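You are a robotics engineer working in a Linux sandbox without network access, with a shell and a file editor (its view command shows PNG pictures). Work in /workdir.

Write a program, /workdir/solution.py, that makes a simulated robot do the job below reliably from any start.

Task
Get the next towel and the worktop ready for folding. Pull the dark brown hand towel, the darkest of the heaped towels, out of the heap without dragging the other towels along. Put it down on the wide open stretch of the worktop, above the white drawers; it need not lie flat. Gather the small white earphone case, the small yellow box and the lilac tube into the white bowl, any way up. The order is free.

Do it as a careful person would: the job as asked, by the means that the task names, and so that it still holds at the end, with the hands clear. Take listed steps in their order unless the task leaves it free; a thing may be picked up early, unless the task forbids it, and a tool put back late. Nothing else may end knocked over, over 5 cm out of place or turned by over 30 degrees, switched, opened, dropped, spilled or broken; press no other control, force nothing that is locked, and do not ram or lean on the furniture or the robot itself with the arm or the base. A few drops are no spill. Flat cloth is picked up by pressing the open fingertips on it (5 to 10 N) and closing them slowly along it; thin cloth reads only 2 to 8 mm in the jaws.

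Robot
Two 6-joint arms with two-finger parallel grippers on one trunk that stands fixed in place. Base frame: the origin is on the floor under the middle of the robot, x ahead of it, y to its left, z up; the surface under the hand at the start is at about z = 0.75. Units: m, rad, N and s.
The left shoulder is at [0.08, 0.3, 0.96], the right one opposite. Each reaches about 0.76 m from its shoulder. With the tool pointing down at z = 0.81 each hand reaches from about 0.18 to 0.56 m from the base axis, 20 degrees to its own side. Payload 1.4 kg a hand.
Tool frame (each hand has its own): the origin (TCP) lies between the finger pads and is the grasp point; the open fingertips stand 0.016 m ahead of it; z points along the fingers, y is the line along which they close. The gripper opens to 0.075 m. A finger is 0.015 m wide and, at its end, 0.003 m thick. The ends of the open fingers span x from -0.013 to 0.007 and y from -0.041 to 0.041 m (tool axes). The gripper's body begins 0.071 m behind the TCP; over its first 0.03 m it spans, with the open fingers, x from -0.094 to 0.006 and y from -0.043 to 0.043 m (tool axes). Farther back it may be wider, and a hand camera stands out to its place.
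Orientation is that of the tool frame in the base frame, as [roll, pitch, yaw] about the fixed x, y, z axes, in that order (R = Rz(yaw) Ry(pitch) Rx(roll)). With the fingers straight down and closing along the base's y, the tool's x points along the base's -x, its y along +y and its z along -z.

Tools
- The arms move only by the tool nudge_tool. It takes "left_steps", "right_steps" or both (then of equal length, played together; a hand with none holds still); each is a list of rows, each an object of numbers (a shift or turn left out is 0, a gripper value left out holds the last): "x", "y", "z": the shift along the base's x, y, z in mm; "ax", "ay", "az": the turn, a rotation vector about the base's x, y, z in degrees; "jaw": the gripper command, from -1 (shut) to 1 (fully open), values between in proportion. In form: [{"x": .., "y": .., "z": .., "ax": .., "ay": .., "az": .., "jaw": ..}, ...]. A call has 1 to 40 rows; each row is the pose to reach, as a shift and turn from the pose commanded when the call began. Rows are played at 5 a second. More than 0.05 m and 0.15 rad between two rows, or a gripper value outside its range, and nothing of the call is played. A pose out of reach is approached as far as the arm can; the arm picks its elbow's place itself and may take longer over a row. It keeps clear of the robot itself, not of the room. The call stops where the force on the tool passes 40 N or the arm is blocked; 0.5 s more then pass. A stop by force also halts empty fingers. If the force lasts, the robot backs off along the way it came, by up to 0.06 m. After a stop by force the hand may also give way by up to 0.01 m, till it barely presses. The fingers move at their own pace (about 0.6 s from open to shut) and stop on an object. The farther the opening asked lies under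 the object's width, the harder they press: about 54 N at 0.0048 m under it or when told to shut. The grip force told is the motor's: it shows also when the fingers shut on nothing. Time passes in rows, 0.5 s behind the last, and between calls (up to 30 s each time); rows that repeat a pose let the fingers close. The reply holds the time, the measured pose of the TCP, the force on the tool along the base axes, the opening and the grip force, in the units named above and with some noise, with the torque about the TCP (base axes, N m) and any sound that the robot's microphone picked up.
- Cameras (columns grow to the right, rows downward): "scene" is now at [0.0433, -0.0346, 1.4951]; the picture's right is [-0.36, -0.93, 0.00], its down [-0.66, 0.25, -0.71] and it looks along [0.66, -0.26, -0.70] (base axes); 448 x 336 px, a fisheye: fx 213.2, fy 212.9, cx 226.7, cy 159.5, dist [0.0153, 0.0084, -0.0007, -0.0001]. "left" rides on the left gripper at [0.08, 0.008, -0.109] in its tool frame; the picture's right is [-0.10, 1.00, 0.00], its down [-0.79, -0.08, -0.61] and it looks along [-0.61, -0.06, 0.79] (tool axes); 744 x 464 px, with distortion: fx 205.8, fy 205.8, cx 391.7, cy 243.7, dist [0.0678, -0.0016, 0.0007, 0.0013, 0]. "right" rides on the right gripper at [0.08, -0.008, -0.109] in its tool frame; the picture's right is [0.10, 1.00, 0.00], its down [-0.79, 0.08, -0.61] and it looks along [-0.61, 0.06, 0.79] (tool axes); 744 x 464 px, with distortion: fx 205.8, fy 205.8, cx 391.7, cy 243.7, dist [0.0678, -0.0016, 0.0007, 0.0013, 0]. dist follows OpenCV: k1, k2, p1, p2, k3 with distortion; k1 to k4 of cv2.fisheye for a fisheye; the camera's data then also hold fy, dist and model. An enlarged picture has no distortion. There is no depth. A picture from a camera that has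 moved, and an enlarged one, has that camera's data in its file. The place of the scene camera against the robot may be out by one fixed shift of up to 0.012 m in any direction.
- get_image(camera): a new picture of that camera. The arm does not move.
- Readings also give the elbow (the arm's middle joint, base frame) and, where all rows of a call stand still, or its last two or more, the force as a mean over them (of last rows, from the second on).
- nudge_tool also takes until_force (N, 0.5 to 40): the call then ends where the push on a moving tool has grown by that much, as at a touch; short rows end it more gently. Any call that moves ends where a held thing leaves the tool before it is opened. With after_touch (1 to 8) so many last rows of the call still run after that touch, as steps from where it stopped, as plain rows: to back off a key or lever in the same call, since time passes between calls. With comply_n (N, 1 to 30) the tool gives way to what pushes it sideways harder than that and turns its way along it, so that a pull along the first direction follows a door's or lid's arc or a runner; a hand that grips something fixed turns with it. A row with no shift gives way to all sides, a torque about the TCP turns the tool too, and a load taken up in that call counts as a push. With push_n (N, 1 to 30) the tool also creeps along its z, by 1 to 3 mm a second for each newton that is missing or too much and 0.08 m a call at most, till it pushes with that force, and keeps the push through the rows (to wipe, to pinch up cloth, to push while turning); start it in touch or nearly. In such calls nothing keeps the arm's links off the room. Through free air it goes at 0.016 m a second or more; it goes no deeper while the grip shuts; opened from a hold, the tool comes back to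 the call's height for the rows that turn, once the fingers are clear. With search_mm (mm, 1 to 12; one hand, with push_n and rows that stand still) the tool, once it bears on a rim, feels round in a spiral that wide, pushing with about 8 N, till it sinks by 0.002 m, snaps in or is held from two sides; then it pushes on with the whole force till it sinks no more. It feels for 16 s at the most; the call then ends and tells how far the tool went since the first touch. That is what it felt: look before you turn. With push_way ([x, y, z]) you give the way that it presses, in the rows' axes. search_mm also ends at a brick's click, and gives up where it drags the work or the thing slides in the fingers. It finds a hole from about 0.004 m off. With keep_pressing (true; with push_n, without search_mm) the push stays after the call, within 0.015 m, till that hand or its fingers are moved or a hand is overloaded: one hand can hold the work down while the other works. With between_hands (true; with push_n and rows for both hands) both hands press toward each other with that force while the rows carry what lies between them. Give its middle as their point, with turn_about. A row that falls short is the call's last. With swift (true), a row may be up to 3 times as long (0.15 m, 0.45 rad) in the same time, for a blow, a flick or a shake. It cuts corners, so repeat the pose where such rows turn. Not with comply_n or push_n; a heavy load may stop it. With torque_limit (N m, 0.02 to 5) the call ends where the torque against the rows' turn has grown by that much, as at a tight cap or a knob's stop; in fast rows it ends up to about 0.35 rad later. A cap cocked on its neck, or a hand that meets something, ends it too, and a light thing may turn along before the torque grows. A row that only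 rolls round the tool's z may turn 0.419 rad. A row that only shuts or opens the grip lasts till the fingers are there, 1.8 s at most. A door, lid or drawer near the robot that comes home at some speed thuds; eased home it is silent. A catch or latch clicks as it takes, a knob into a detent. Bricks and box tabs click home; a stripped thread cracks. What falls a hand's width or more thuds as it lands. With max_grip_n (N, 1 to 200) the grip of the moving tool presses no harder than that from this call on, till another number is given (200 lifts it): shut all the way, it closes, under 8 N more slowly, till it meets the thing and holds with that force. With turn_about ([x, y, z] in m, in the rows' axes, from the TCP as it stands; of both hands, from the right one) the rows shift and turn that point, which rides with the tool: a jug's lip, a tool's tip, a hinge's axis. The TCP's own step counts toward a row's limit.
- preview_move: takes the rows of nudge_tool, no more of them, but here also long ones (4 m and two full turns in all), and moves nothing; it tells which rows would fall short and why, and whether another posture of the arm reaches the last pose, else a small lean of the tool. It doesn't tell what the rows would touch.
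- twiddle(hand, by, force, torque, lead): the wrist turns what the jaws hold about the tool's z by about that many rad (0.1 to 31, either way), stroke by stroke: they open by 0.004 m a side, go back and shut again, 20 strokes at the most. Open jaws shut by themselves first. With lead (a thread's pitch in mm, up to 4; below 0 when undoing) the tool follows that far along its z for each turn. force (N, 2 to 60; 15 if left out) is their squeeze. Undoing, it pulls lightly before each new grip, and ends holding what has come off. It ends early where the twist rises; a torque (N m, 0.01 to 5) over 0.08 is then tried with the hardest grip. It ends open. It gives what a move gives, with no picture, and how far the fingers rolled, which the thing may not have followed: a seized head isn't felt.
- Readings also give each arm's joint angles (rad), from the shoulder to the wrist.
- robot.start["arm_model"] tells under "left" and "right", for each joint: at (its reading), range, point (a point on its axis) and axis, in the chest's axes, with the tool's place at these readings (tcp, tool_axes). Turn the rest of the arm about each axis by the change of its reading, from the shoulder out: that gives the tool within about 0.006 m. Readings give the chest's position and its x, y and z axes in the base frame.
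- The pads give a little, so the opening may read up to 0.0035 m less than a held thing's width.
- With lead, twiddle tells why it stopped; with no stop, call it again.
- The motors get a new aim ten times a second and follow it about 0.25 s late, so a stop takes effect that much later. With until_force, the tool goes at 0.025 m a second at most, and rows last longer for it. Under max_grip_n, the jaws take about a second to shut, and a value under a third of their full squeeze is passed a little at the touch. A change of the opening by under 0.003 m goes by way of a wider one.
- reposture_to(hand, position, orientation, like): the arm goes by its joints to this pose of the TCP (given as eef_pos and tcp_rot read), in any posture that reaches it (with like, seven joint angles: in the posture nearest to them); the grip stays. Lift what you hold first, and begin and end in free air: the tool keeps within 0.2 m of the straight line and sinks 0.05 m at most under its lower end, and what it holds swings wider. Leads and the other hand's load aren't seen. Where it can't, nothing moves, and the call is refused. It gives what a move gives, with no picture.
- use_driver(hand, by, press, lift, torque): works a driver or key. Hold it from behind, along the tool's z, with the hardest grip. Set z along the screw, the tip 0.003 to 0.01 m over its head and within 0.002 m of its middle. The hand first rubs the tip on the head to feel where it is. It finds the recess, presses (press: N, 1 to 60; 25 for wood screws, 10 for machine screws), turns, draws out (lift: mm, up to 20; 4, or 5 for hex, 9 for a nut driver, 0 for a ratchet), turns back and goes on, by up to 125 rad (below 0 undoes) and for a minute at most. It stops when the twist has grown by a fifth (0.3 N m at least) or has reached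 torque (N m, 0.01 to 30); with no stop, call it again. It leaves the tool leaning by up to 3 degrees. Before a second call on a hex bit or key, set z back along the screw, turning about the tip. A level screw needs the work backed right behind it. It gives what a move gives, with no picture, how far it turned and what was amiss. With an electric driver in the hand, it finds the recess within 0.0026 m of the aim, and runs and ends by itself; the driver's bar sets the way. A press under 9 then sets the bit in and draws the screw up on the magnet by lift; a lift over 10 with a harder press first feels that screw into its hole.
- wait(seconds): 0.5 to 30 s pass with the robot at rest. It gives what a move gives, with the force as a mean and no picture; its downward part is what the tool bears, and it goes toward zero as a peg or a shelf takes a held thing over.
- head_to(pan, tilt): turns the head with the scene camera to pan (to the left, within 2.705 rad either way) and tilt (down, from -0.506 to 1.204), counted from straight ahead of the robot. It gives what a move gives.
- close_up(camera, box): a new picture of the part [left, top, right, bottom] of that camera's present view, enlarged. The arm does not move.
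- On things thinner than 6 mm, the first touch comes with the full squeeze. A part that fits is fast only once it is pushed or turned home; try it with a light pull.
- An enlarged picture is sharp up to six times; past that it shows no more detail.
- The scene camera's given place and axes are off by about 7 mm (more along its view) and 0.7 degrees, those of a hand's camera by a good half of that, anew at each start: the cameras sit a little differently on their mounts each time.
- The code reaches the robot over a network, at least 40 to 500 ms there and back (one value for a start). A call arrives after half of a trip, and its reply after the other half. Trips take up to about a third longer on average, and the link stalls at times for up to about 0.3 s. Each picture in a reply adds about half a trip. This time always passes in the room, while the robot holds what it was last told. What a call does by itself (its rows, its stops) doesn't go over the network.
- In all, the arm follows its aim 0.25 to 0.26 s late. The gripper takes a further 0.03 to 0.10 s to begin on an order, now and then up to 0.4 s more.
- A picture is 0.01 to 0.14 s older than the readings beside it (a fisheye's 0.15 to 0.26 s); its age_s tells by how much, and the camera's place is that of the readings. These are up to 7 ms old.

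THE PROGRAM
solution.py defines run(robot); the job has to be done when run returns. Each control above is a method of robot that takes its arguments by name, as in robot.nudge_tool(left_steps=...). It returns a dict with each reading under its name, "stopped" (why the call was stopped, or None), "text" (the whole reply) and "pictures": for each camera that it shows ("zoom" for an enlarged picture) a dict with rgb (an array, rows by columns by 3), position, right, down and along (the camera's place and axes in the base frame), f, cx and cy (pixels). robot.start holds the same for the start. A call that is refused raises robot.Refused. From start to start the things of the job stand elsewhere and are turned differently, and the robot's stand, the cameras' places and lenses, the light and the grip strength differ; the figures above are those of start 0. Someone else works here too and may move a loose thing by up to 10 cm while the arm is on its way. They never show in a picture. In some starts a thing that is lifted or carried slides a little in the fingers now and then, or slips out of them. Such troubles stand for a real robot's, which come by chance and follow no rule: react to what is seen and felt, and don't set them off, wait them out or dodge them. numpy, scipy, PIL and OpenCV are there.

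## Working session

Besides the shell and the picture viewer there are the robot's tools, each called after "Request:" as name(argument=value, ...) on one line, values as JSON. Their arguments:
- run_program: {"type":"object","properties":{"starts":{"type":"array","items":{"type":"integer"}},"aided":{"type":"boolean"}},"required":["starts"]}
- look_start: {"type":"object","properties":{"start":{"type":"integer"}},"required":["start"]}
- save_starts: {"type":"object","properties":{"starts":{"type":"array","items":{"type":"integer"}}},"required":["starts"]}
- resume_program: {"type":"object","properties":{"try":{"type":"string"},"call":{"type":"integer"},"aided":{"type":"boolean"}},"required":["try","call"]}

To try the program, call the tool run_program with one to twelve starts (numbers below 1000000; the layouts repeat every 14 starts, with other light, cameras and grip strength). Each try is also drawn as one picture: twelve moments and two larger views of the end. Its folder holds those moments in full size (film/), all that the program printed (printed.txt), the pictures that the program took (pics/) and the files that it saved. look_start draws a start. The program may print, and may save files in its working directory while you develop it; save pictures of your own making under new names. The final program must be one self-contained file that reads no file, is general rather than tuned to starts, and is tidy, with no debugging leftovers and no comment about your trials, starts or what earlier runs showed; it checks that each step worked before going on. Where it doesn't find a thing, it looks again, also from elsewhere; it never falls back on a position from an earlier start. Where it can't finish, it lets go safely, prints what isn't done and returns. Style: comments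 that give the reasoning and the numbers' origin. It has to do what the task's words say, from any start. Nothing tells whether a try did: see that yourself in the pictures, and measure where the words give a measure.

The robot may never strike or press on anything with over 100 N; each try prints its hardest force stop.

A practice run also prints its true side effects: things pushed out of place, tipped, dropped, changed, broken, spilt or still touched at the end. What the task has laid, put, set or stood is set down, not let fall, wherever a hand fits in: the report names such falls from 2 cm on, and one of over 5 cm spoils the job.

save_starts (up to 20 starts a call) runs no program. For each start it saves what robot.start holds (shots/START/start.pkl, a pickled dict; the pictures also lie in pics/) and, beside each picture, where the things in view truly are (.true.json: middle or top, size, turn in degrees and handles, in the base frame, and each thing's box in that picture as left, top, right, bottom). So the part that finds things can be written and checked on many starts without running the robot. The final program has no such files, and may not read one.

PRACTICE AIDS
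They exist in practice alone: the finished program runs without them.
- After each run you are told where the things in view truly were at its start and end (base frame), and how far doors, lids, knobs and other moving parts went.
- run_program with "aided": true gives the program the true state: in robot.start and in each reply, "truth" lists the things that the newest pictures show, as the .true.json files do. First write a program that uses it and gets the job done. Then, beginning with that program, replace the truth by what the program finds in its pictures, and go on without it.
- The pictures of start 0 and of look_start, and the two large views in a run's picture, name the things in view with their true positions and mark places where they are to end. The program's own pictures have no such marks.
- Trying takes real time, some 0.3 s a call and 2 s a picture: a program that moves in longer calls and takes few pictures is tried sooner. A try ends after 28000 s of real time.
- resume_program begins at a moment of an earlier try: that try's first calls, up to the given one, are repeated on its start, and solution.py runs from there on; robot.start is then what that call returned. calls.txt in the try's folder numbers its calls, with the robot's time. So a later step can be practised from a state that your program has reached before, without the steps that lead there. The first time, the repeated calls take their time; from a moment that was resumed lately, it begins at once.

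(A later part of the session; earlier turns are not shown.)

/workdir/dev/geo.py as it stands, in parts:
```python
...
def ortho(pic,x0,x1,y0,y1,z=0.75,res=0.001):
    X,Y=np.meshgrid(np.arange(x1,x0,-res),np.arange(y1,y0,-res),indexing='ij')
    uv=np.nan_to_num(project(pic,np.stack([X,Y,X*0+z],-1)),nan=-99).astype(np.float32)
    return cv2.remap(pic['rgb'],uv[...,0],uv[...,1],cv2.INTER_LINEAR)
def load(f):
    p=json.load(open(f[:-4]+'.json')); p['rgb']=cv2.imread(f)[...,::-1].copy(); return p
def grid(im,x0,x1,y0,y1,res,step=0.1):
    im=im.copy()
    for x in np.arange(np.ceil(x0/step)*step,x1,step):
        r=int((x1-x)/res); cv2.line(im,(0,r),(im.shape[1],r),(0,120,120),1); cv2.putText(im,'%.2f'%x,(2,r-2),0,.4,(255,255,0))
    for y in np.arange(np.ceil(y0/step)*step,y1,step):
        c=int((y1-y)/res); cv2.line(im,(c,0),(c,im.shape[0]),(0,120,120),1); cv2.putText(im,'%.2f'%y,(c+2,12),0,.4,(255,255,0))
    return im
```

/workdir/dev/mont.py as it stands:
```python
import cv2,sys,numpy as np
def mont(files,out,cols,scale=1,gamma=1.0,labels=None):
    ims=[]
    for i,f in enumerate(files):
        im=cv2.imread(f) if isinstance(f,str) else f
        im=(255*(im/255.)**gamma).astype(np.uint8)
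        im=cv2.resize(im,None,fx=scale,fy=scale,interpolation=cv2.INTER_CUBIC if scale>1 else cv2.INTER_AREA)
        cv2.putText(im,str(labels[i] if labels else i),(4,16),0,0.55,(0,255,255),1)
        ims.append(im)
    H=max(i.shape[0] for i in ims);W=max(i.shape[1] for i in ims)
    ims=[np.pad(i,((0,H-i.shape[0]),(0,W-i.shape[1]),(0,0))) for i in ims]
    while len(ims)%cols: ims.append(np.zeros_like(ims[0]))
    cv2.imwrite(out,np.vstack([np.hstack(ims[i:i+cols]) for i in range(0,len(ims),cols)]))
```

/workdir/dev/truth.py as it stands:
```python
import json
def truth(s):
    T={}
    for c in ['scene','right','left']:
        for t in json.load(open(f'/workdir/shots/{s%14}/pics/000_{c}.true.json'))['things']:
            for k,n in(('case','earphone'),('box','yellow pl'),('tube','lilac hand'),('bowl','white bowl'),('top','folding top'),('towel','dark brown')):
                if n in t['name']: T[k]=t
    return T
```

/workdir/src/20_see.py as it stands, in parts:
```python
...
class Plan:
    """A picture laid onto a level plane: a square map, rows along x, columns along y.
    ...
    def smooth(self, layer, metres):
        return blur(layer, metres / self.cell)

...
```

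View /workdir/view/a.png

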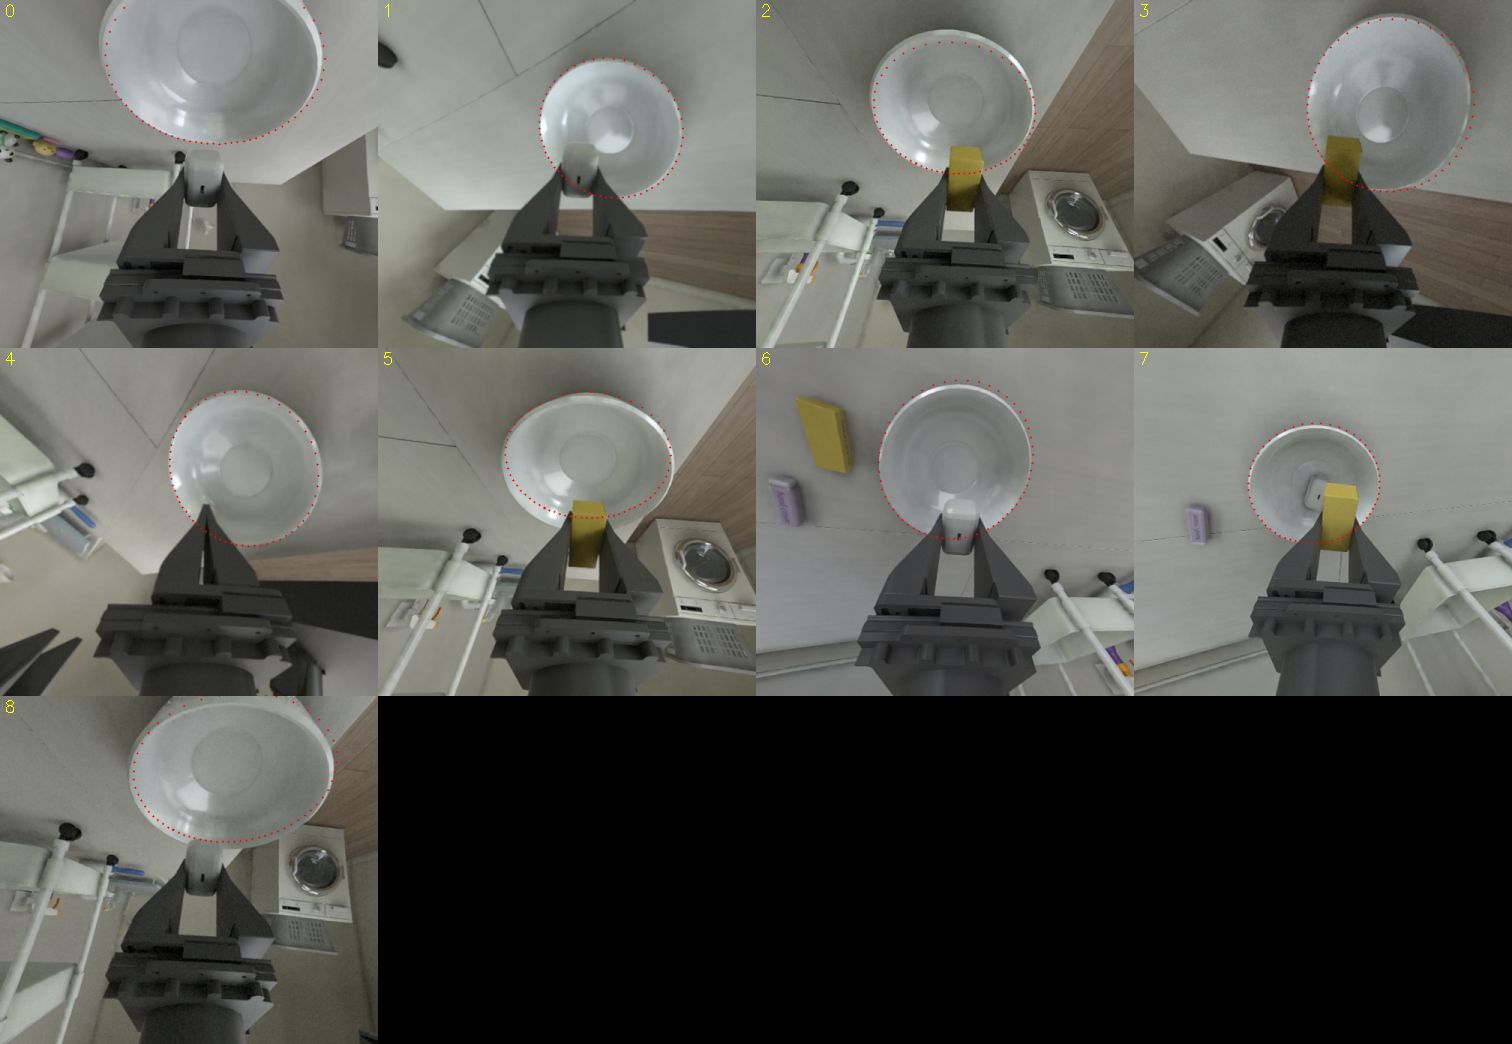

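```bash
cd /workdir && cat > dev/v6.py <<'EOF'
import sys,glob,time,json;sys.path.insert(0,'dev')
from geo import load,ortho,grid
from truth import truth
from mont import mont
import numpy as np,cv2
o=[]
for s in [14,16,23]:
    d=f'runs/006_start{s}/pics/'
    o.append(cv2.imread(d+'006_zoom.png'))
for s in [14,16,23]:
    d=f'runs/006_start{s}/pics/'
    o.append(grid(ortho(load(d+'006_zoom.png'),0.0,.67,-1.05,-.38,.765,.0015)[...,::-1],0.0,.67,-1.05,-.38,.0015))
mont(o,'view/a.png',3,1.1,.6)
EOF
python3 dev/v6.py; ls runs/005_start3/pics; cat runs/005_start3/printed.txt
```

```text
000_left.json
000_left.png
000_right.json
000_right.png
000_scene.json
000_scene.png
003_right.json
003_right.png
009_right.json
009_right.png
011_zoom.json
011_zoom.png
014_zoom.json
014_zoom.png
016_zoom.json
016_zoom.png
017_right.json
017_right.png
layout 3 ('both', [(0, 0, 0.5)], 0.025)
finger heights -0.008039583222542711 [ 0.8877  0.406  -0.2173]
go right t=4.3 cmd [ 0.329 -0.6    0.92 ] err mm [0.7 5.4 2. ] deg [ 0.4 -0.2  0.4] F [-2.5, 2.4, 0.7] w 0.0751 g 0.1 stop None
real 5.737786054611206
go right t=6.2 cmd [ 0.329 -0.6    0.8  ] err mm [ 1.2 -0.1  5.1] deg [-0.1 -0.7  0.2] F [-2.4, 2.1, 2.6] w 0.0751 g 0.0 stop None
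real 7.577803134918213
go right t=7.8 cmd [ 0.329 -0.6    0.755] err mm [ 1.9 -1.1 21.4] deg [-0.1 -0.7  0.2] F [-1.8, 1.5, 9.4] w 0.0748 g 0.1 stop None
real 23.972166776657104
closed 16.8 0.015 [0.3239, -0.6091, 0.7764] real 171.01651525497437
t 19.5 cmd [0.     0.     0.1567] is [-0.0083 -0.0037  0.1437] w 0.0139 [0.1, -0.9, -4.0] None real 254.5235779285431
     dark brown hand towel [0.012 0.026 0.041] 0.05
     slate grey hand towel [-0.001  0.003  0.001] 0.003
     dark mauve bath towel [0.002 0.006 0.002] 0.007
     mauve grey bath towel [ 0.004  0.003 -0.004] 0.006
t 22.1 cmd [0.     0.     0.3283] is [-0.005   0.0002  0.3158] w 0.0139 [-1.9, 2.6, -4.7] None real 375.64695024490356
     dark brown hand towel [0.038 0.106 0.17 ] 0.204
     slate grey hand towel [ 0.005  0.008 -0.011] 0.014
     dark mauve bath towel [ 0.009  0.015 -0.008] 0.019
     mauve grey bath towel [ 0.007  0.005 -0.013] 0.016
t 24.8 cmd [0.  0.  0.5] is [-0.0046  0.0002  0.4816] w 0.0136 [1.3, -0.2, -2.5] None real 455.3625874519348
     dark brown hand towel [0.039 0.095 0.352] 0.367
```

View /workdir/view/a.png

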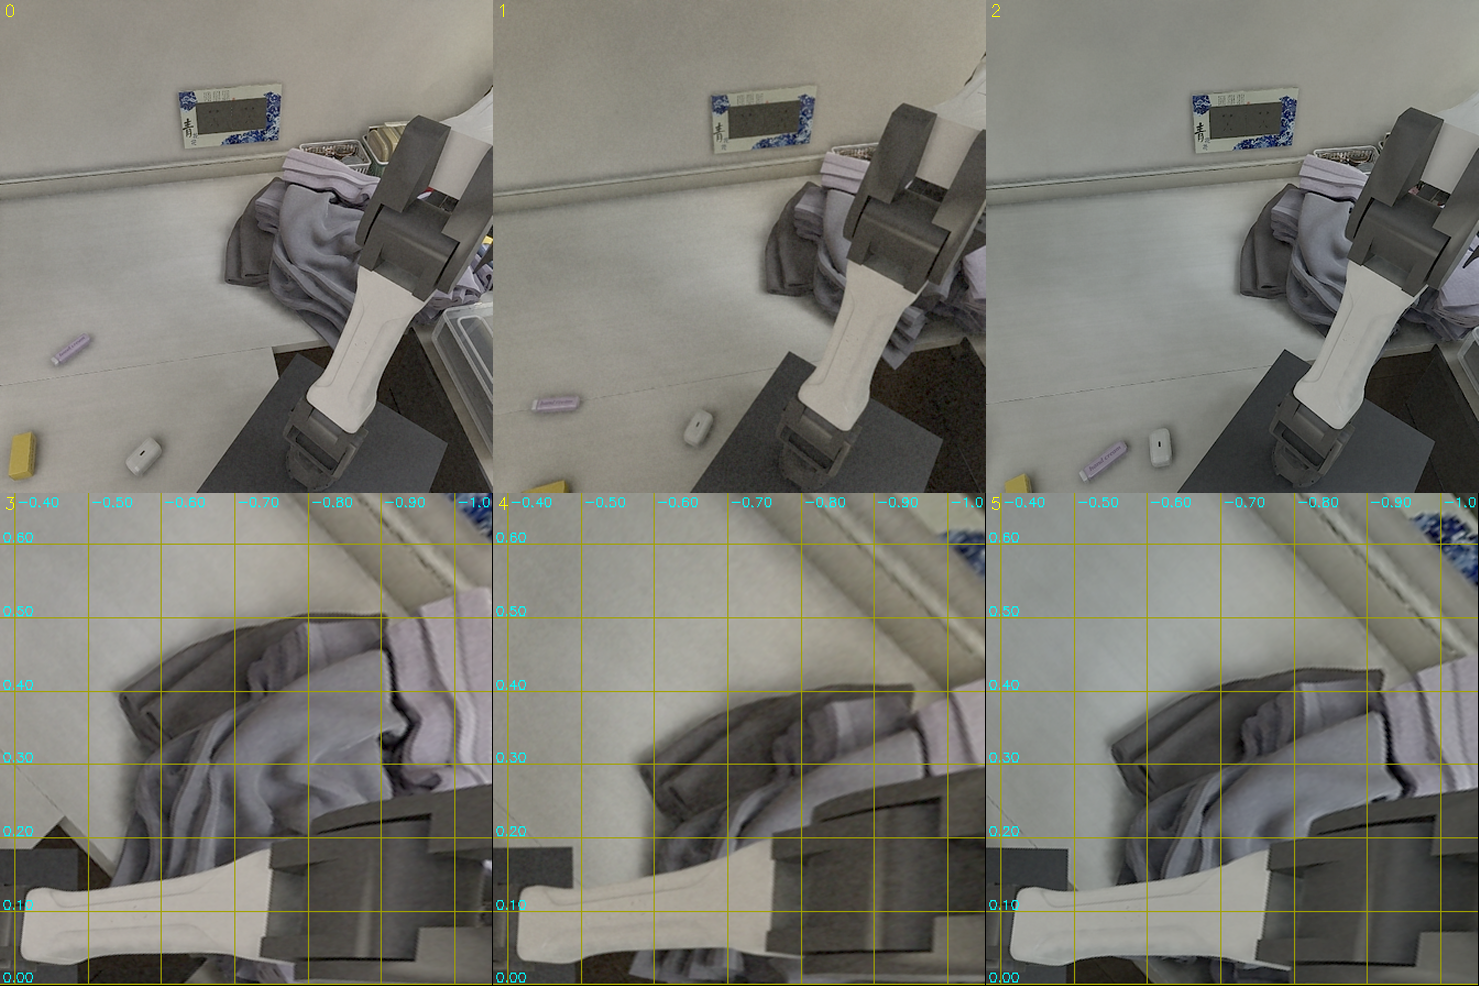

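```bash
cd /workdir && cat > dev/v7.py <<'EOF'
import sys,glob,time,json;sys.path.insert(0,'dev')
from geo import load
from truth import truth
from mont import mont
exec(open('src/10_head.py').read()+open('src/20_see.py').read())
o=[]
fs=[(f'runs/005_start{s}/pics/003_right.png',np.array([.36,-.62]),.22) for s in (0,3,8,9)]+[(f'runs/006_start{s}/pics/006_zoom.png',np.array([.36,-.55]),.44) for s in (14,16,23)]+[('runs/006_start18/pics/009_zoom.png',np.array([.5,-.3]),.44)]
for f,c,h in fs:
    pl=Plan(load(f),c,h,.762,h/150)
    l,r,b=[pl.smooth(x,.003) for x in(pl.light,pl.red,pl.blue)]
    g=np.clip(220+pl.light*90,0,255).astype(np.uint8); o.append(np.dstack([g]*3)[::-1,::-1].copy())
    o.append(np.clip(np.dstack([128+b*900,128+0*b,128+r*900]),0,255).astype(np.uint8)[::-1,::-1].copy())
mont(o,'view/a.png',4,1.15,1)
EOF
python3 dev/v7.py; python3 -c "
import sys;sys.path.insert(0,'dev')
from mont import mont
mont(['runs/005_start3/pics/003_right.png','runs/005_start3/pics/009_right.png','runs/005_start3/pics/017_right.png','runs/005_start3/pics/016_zoom.png'],'view/b.png',2,1,.7)"
```

```text
(no output)
```

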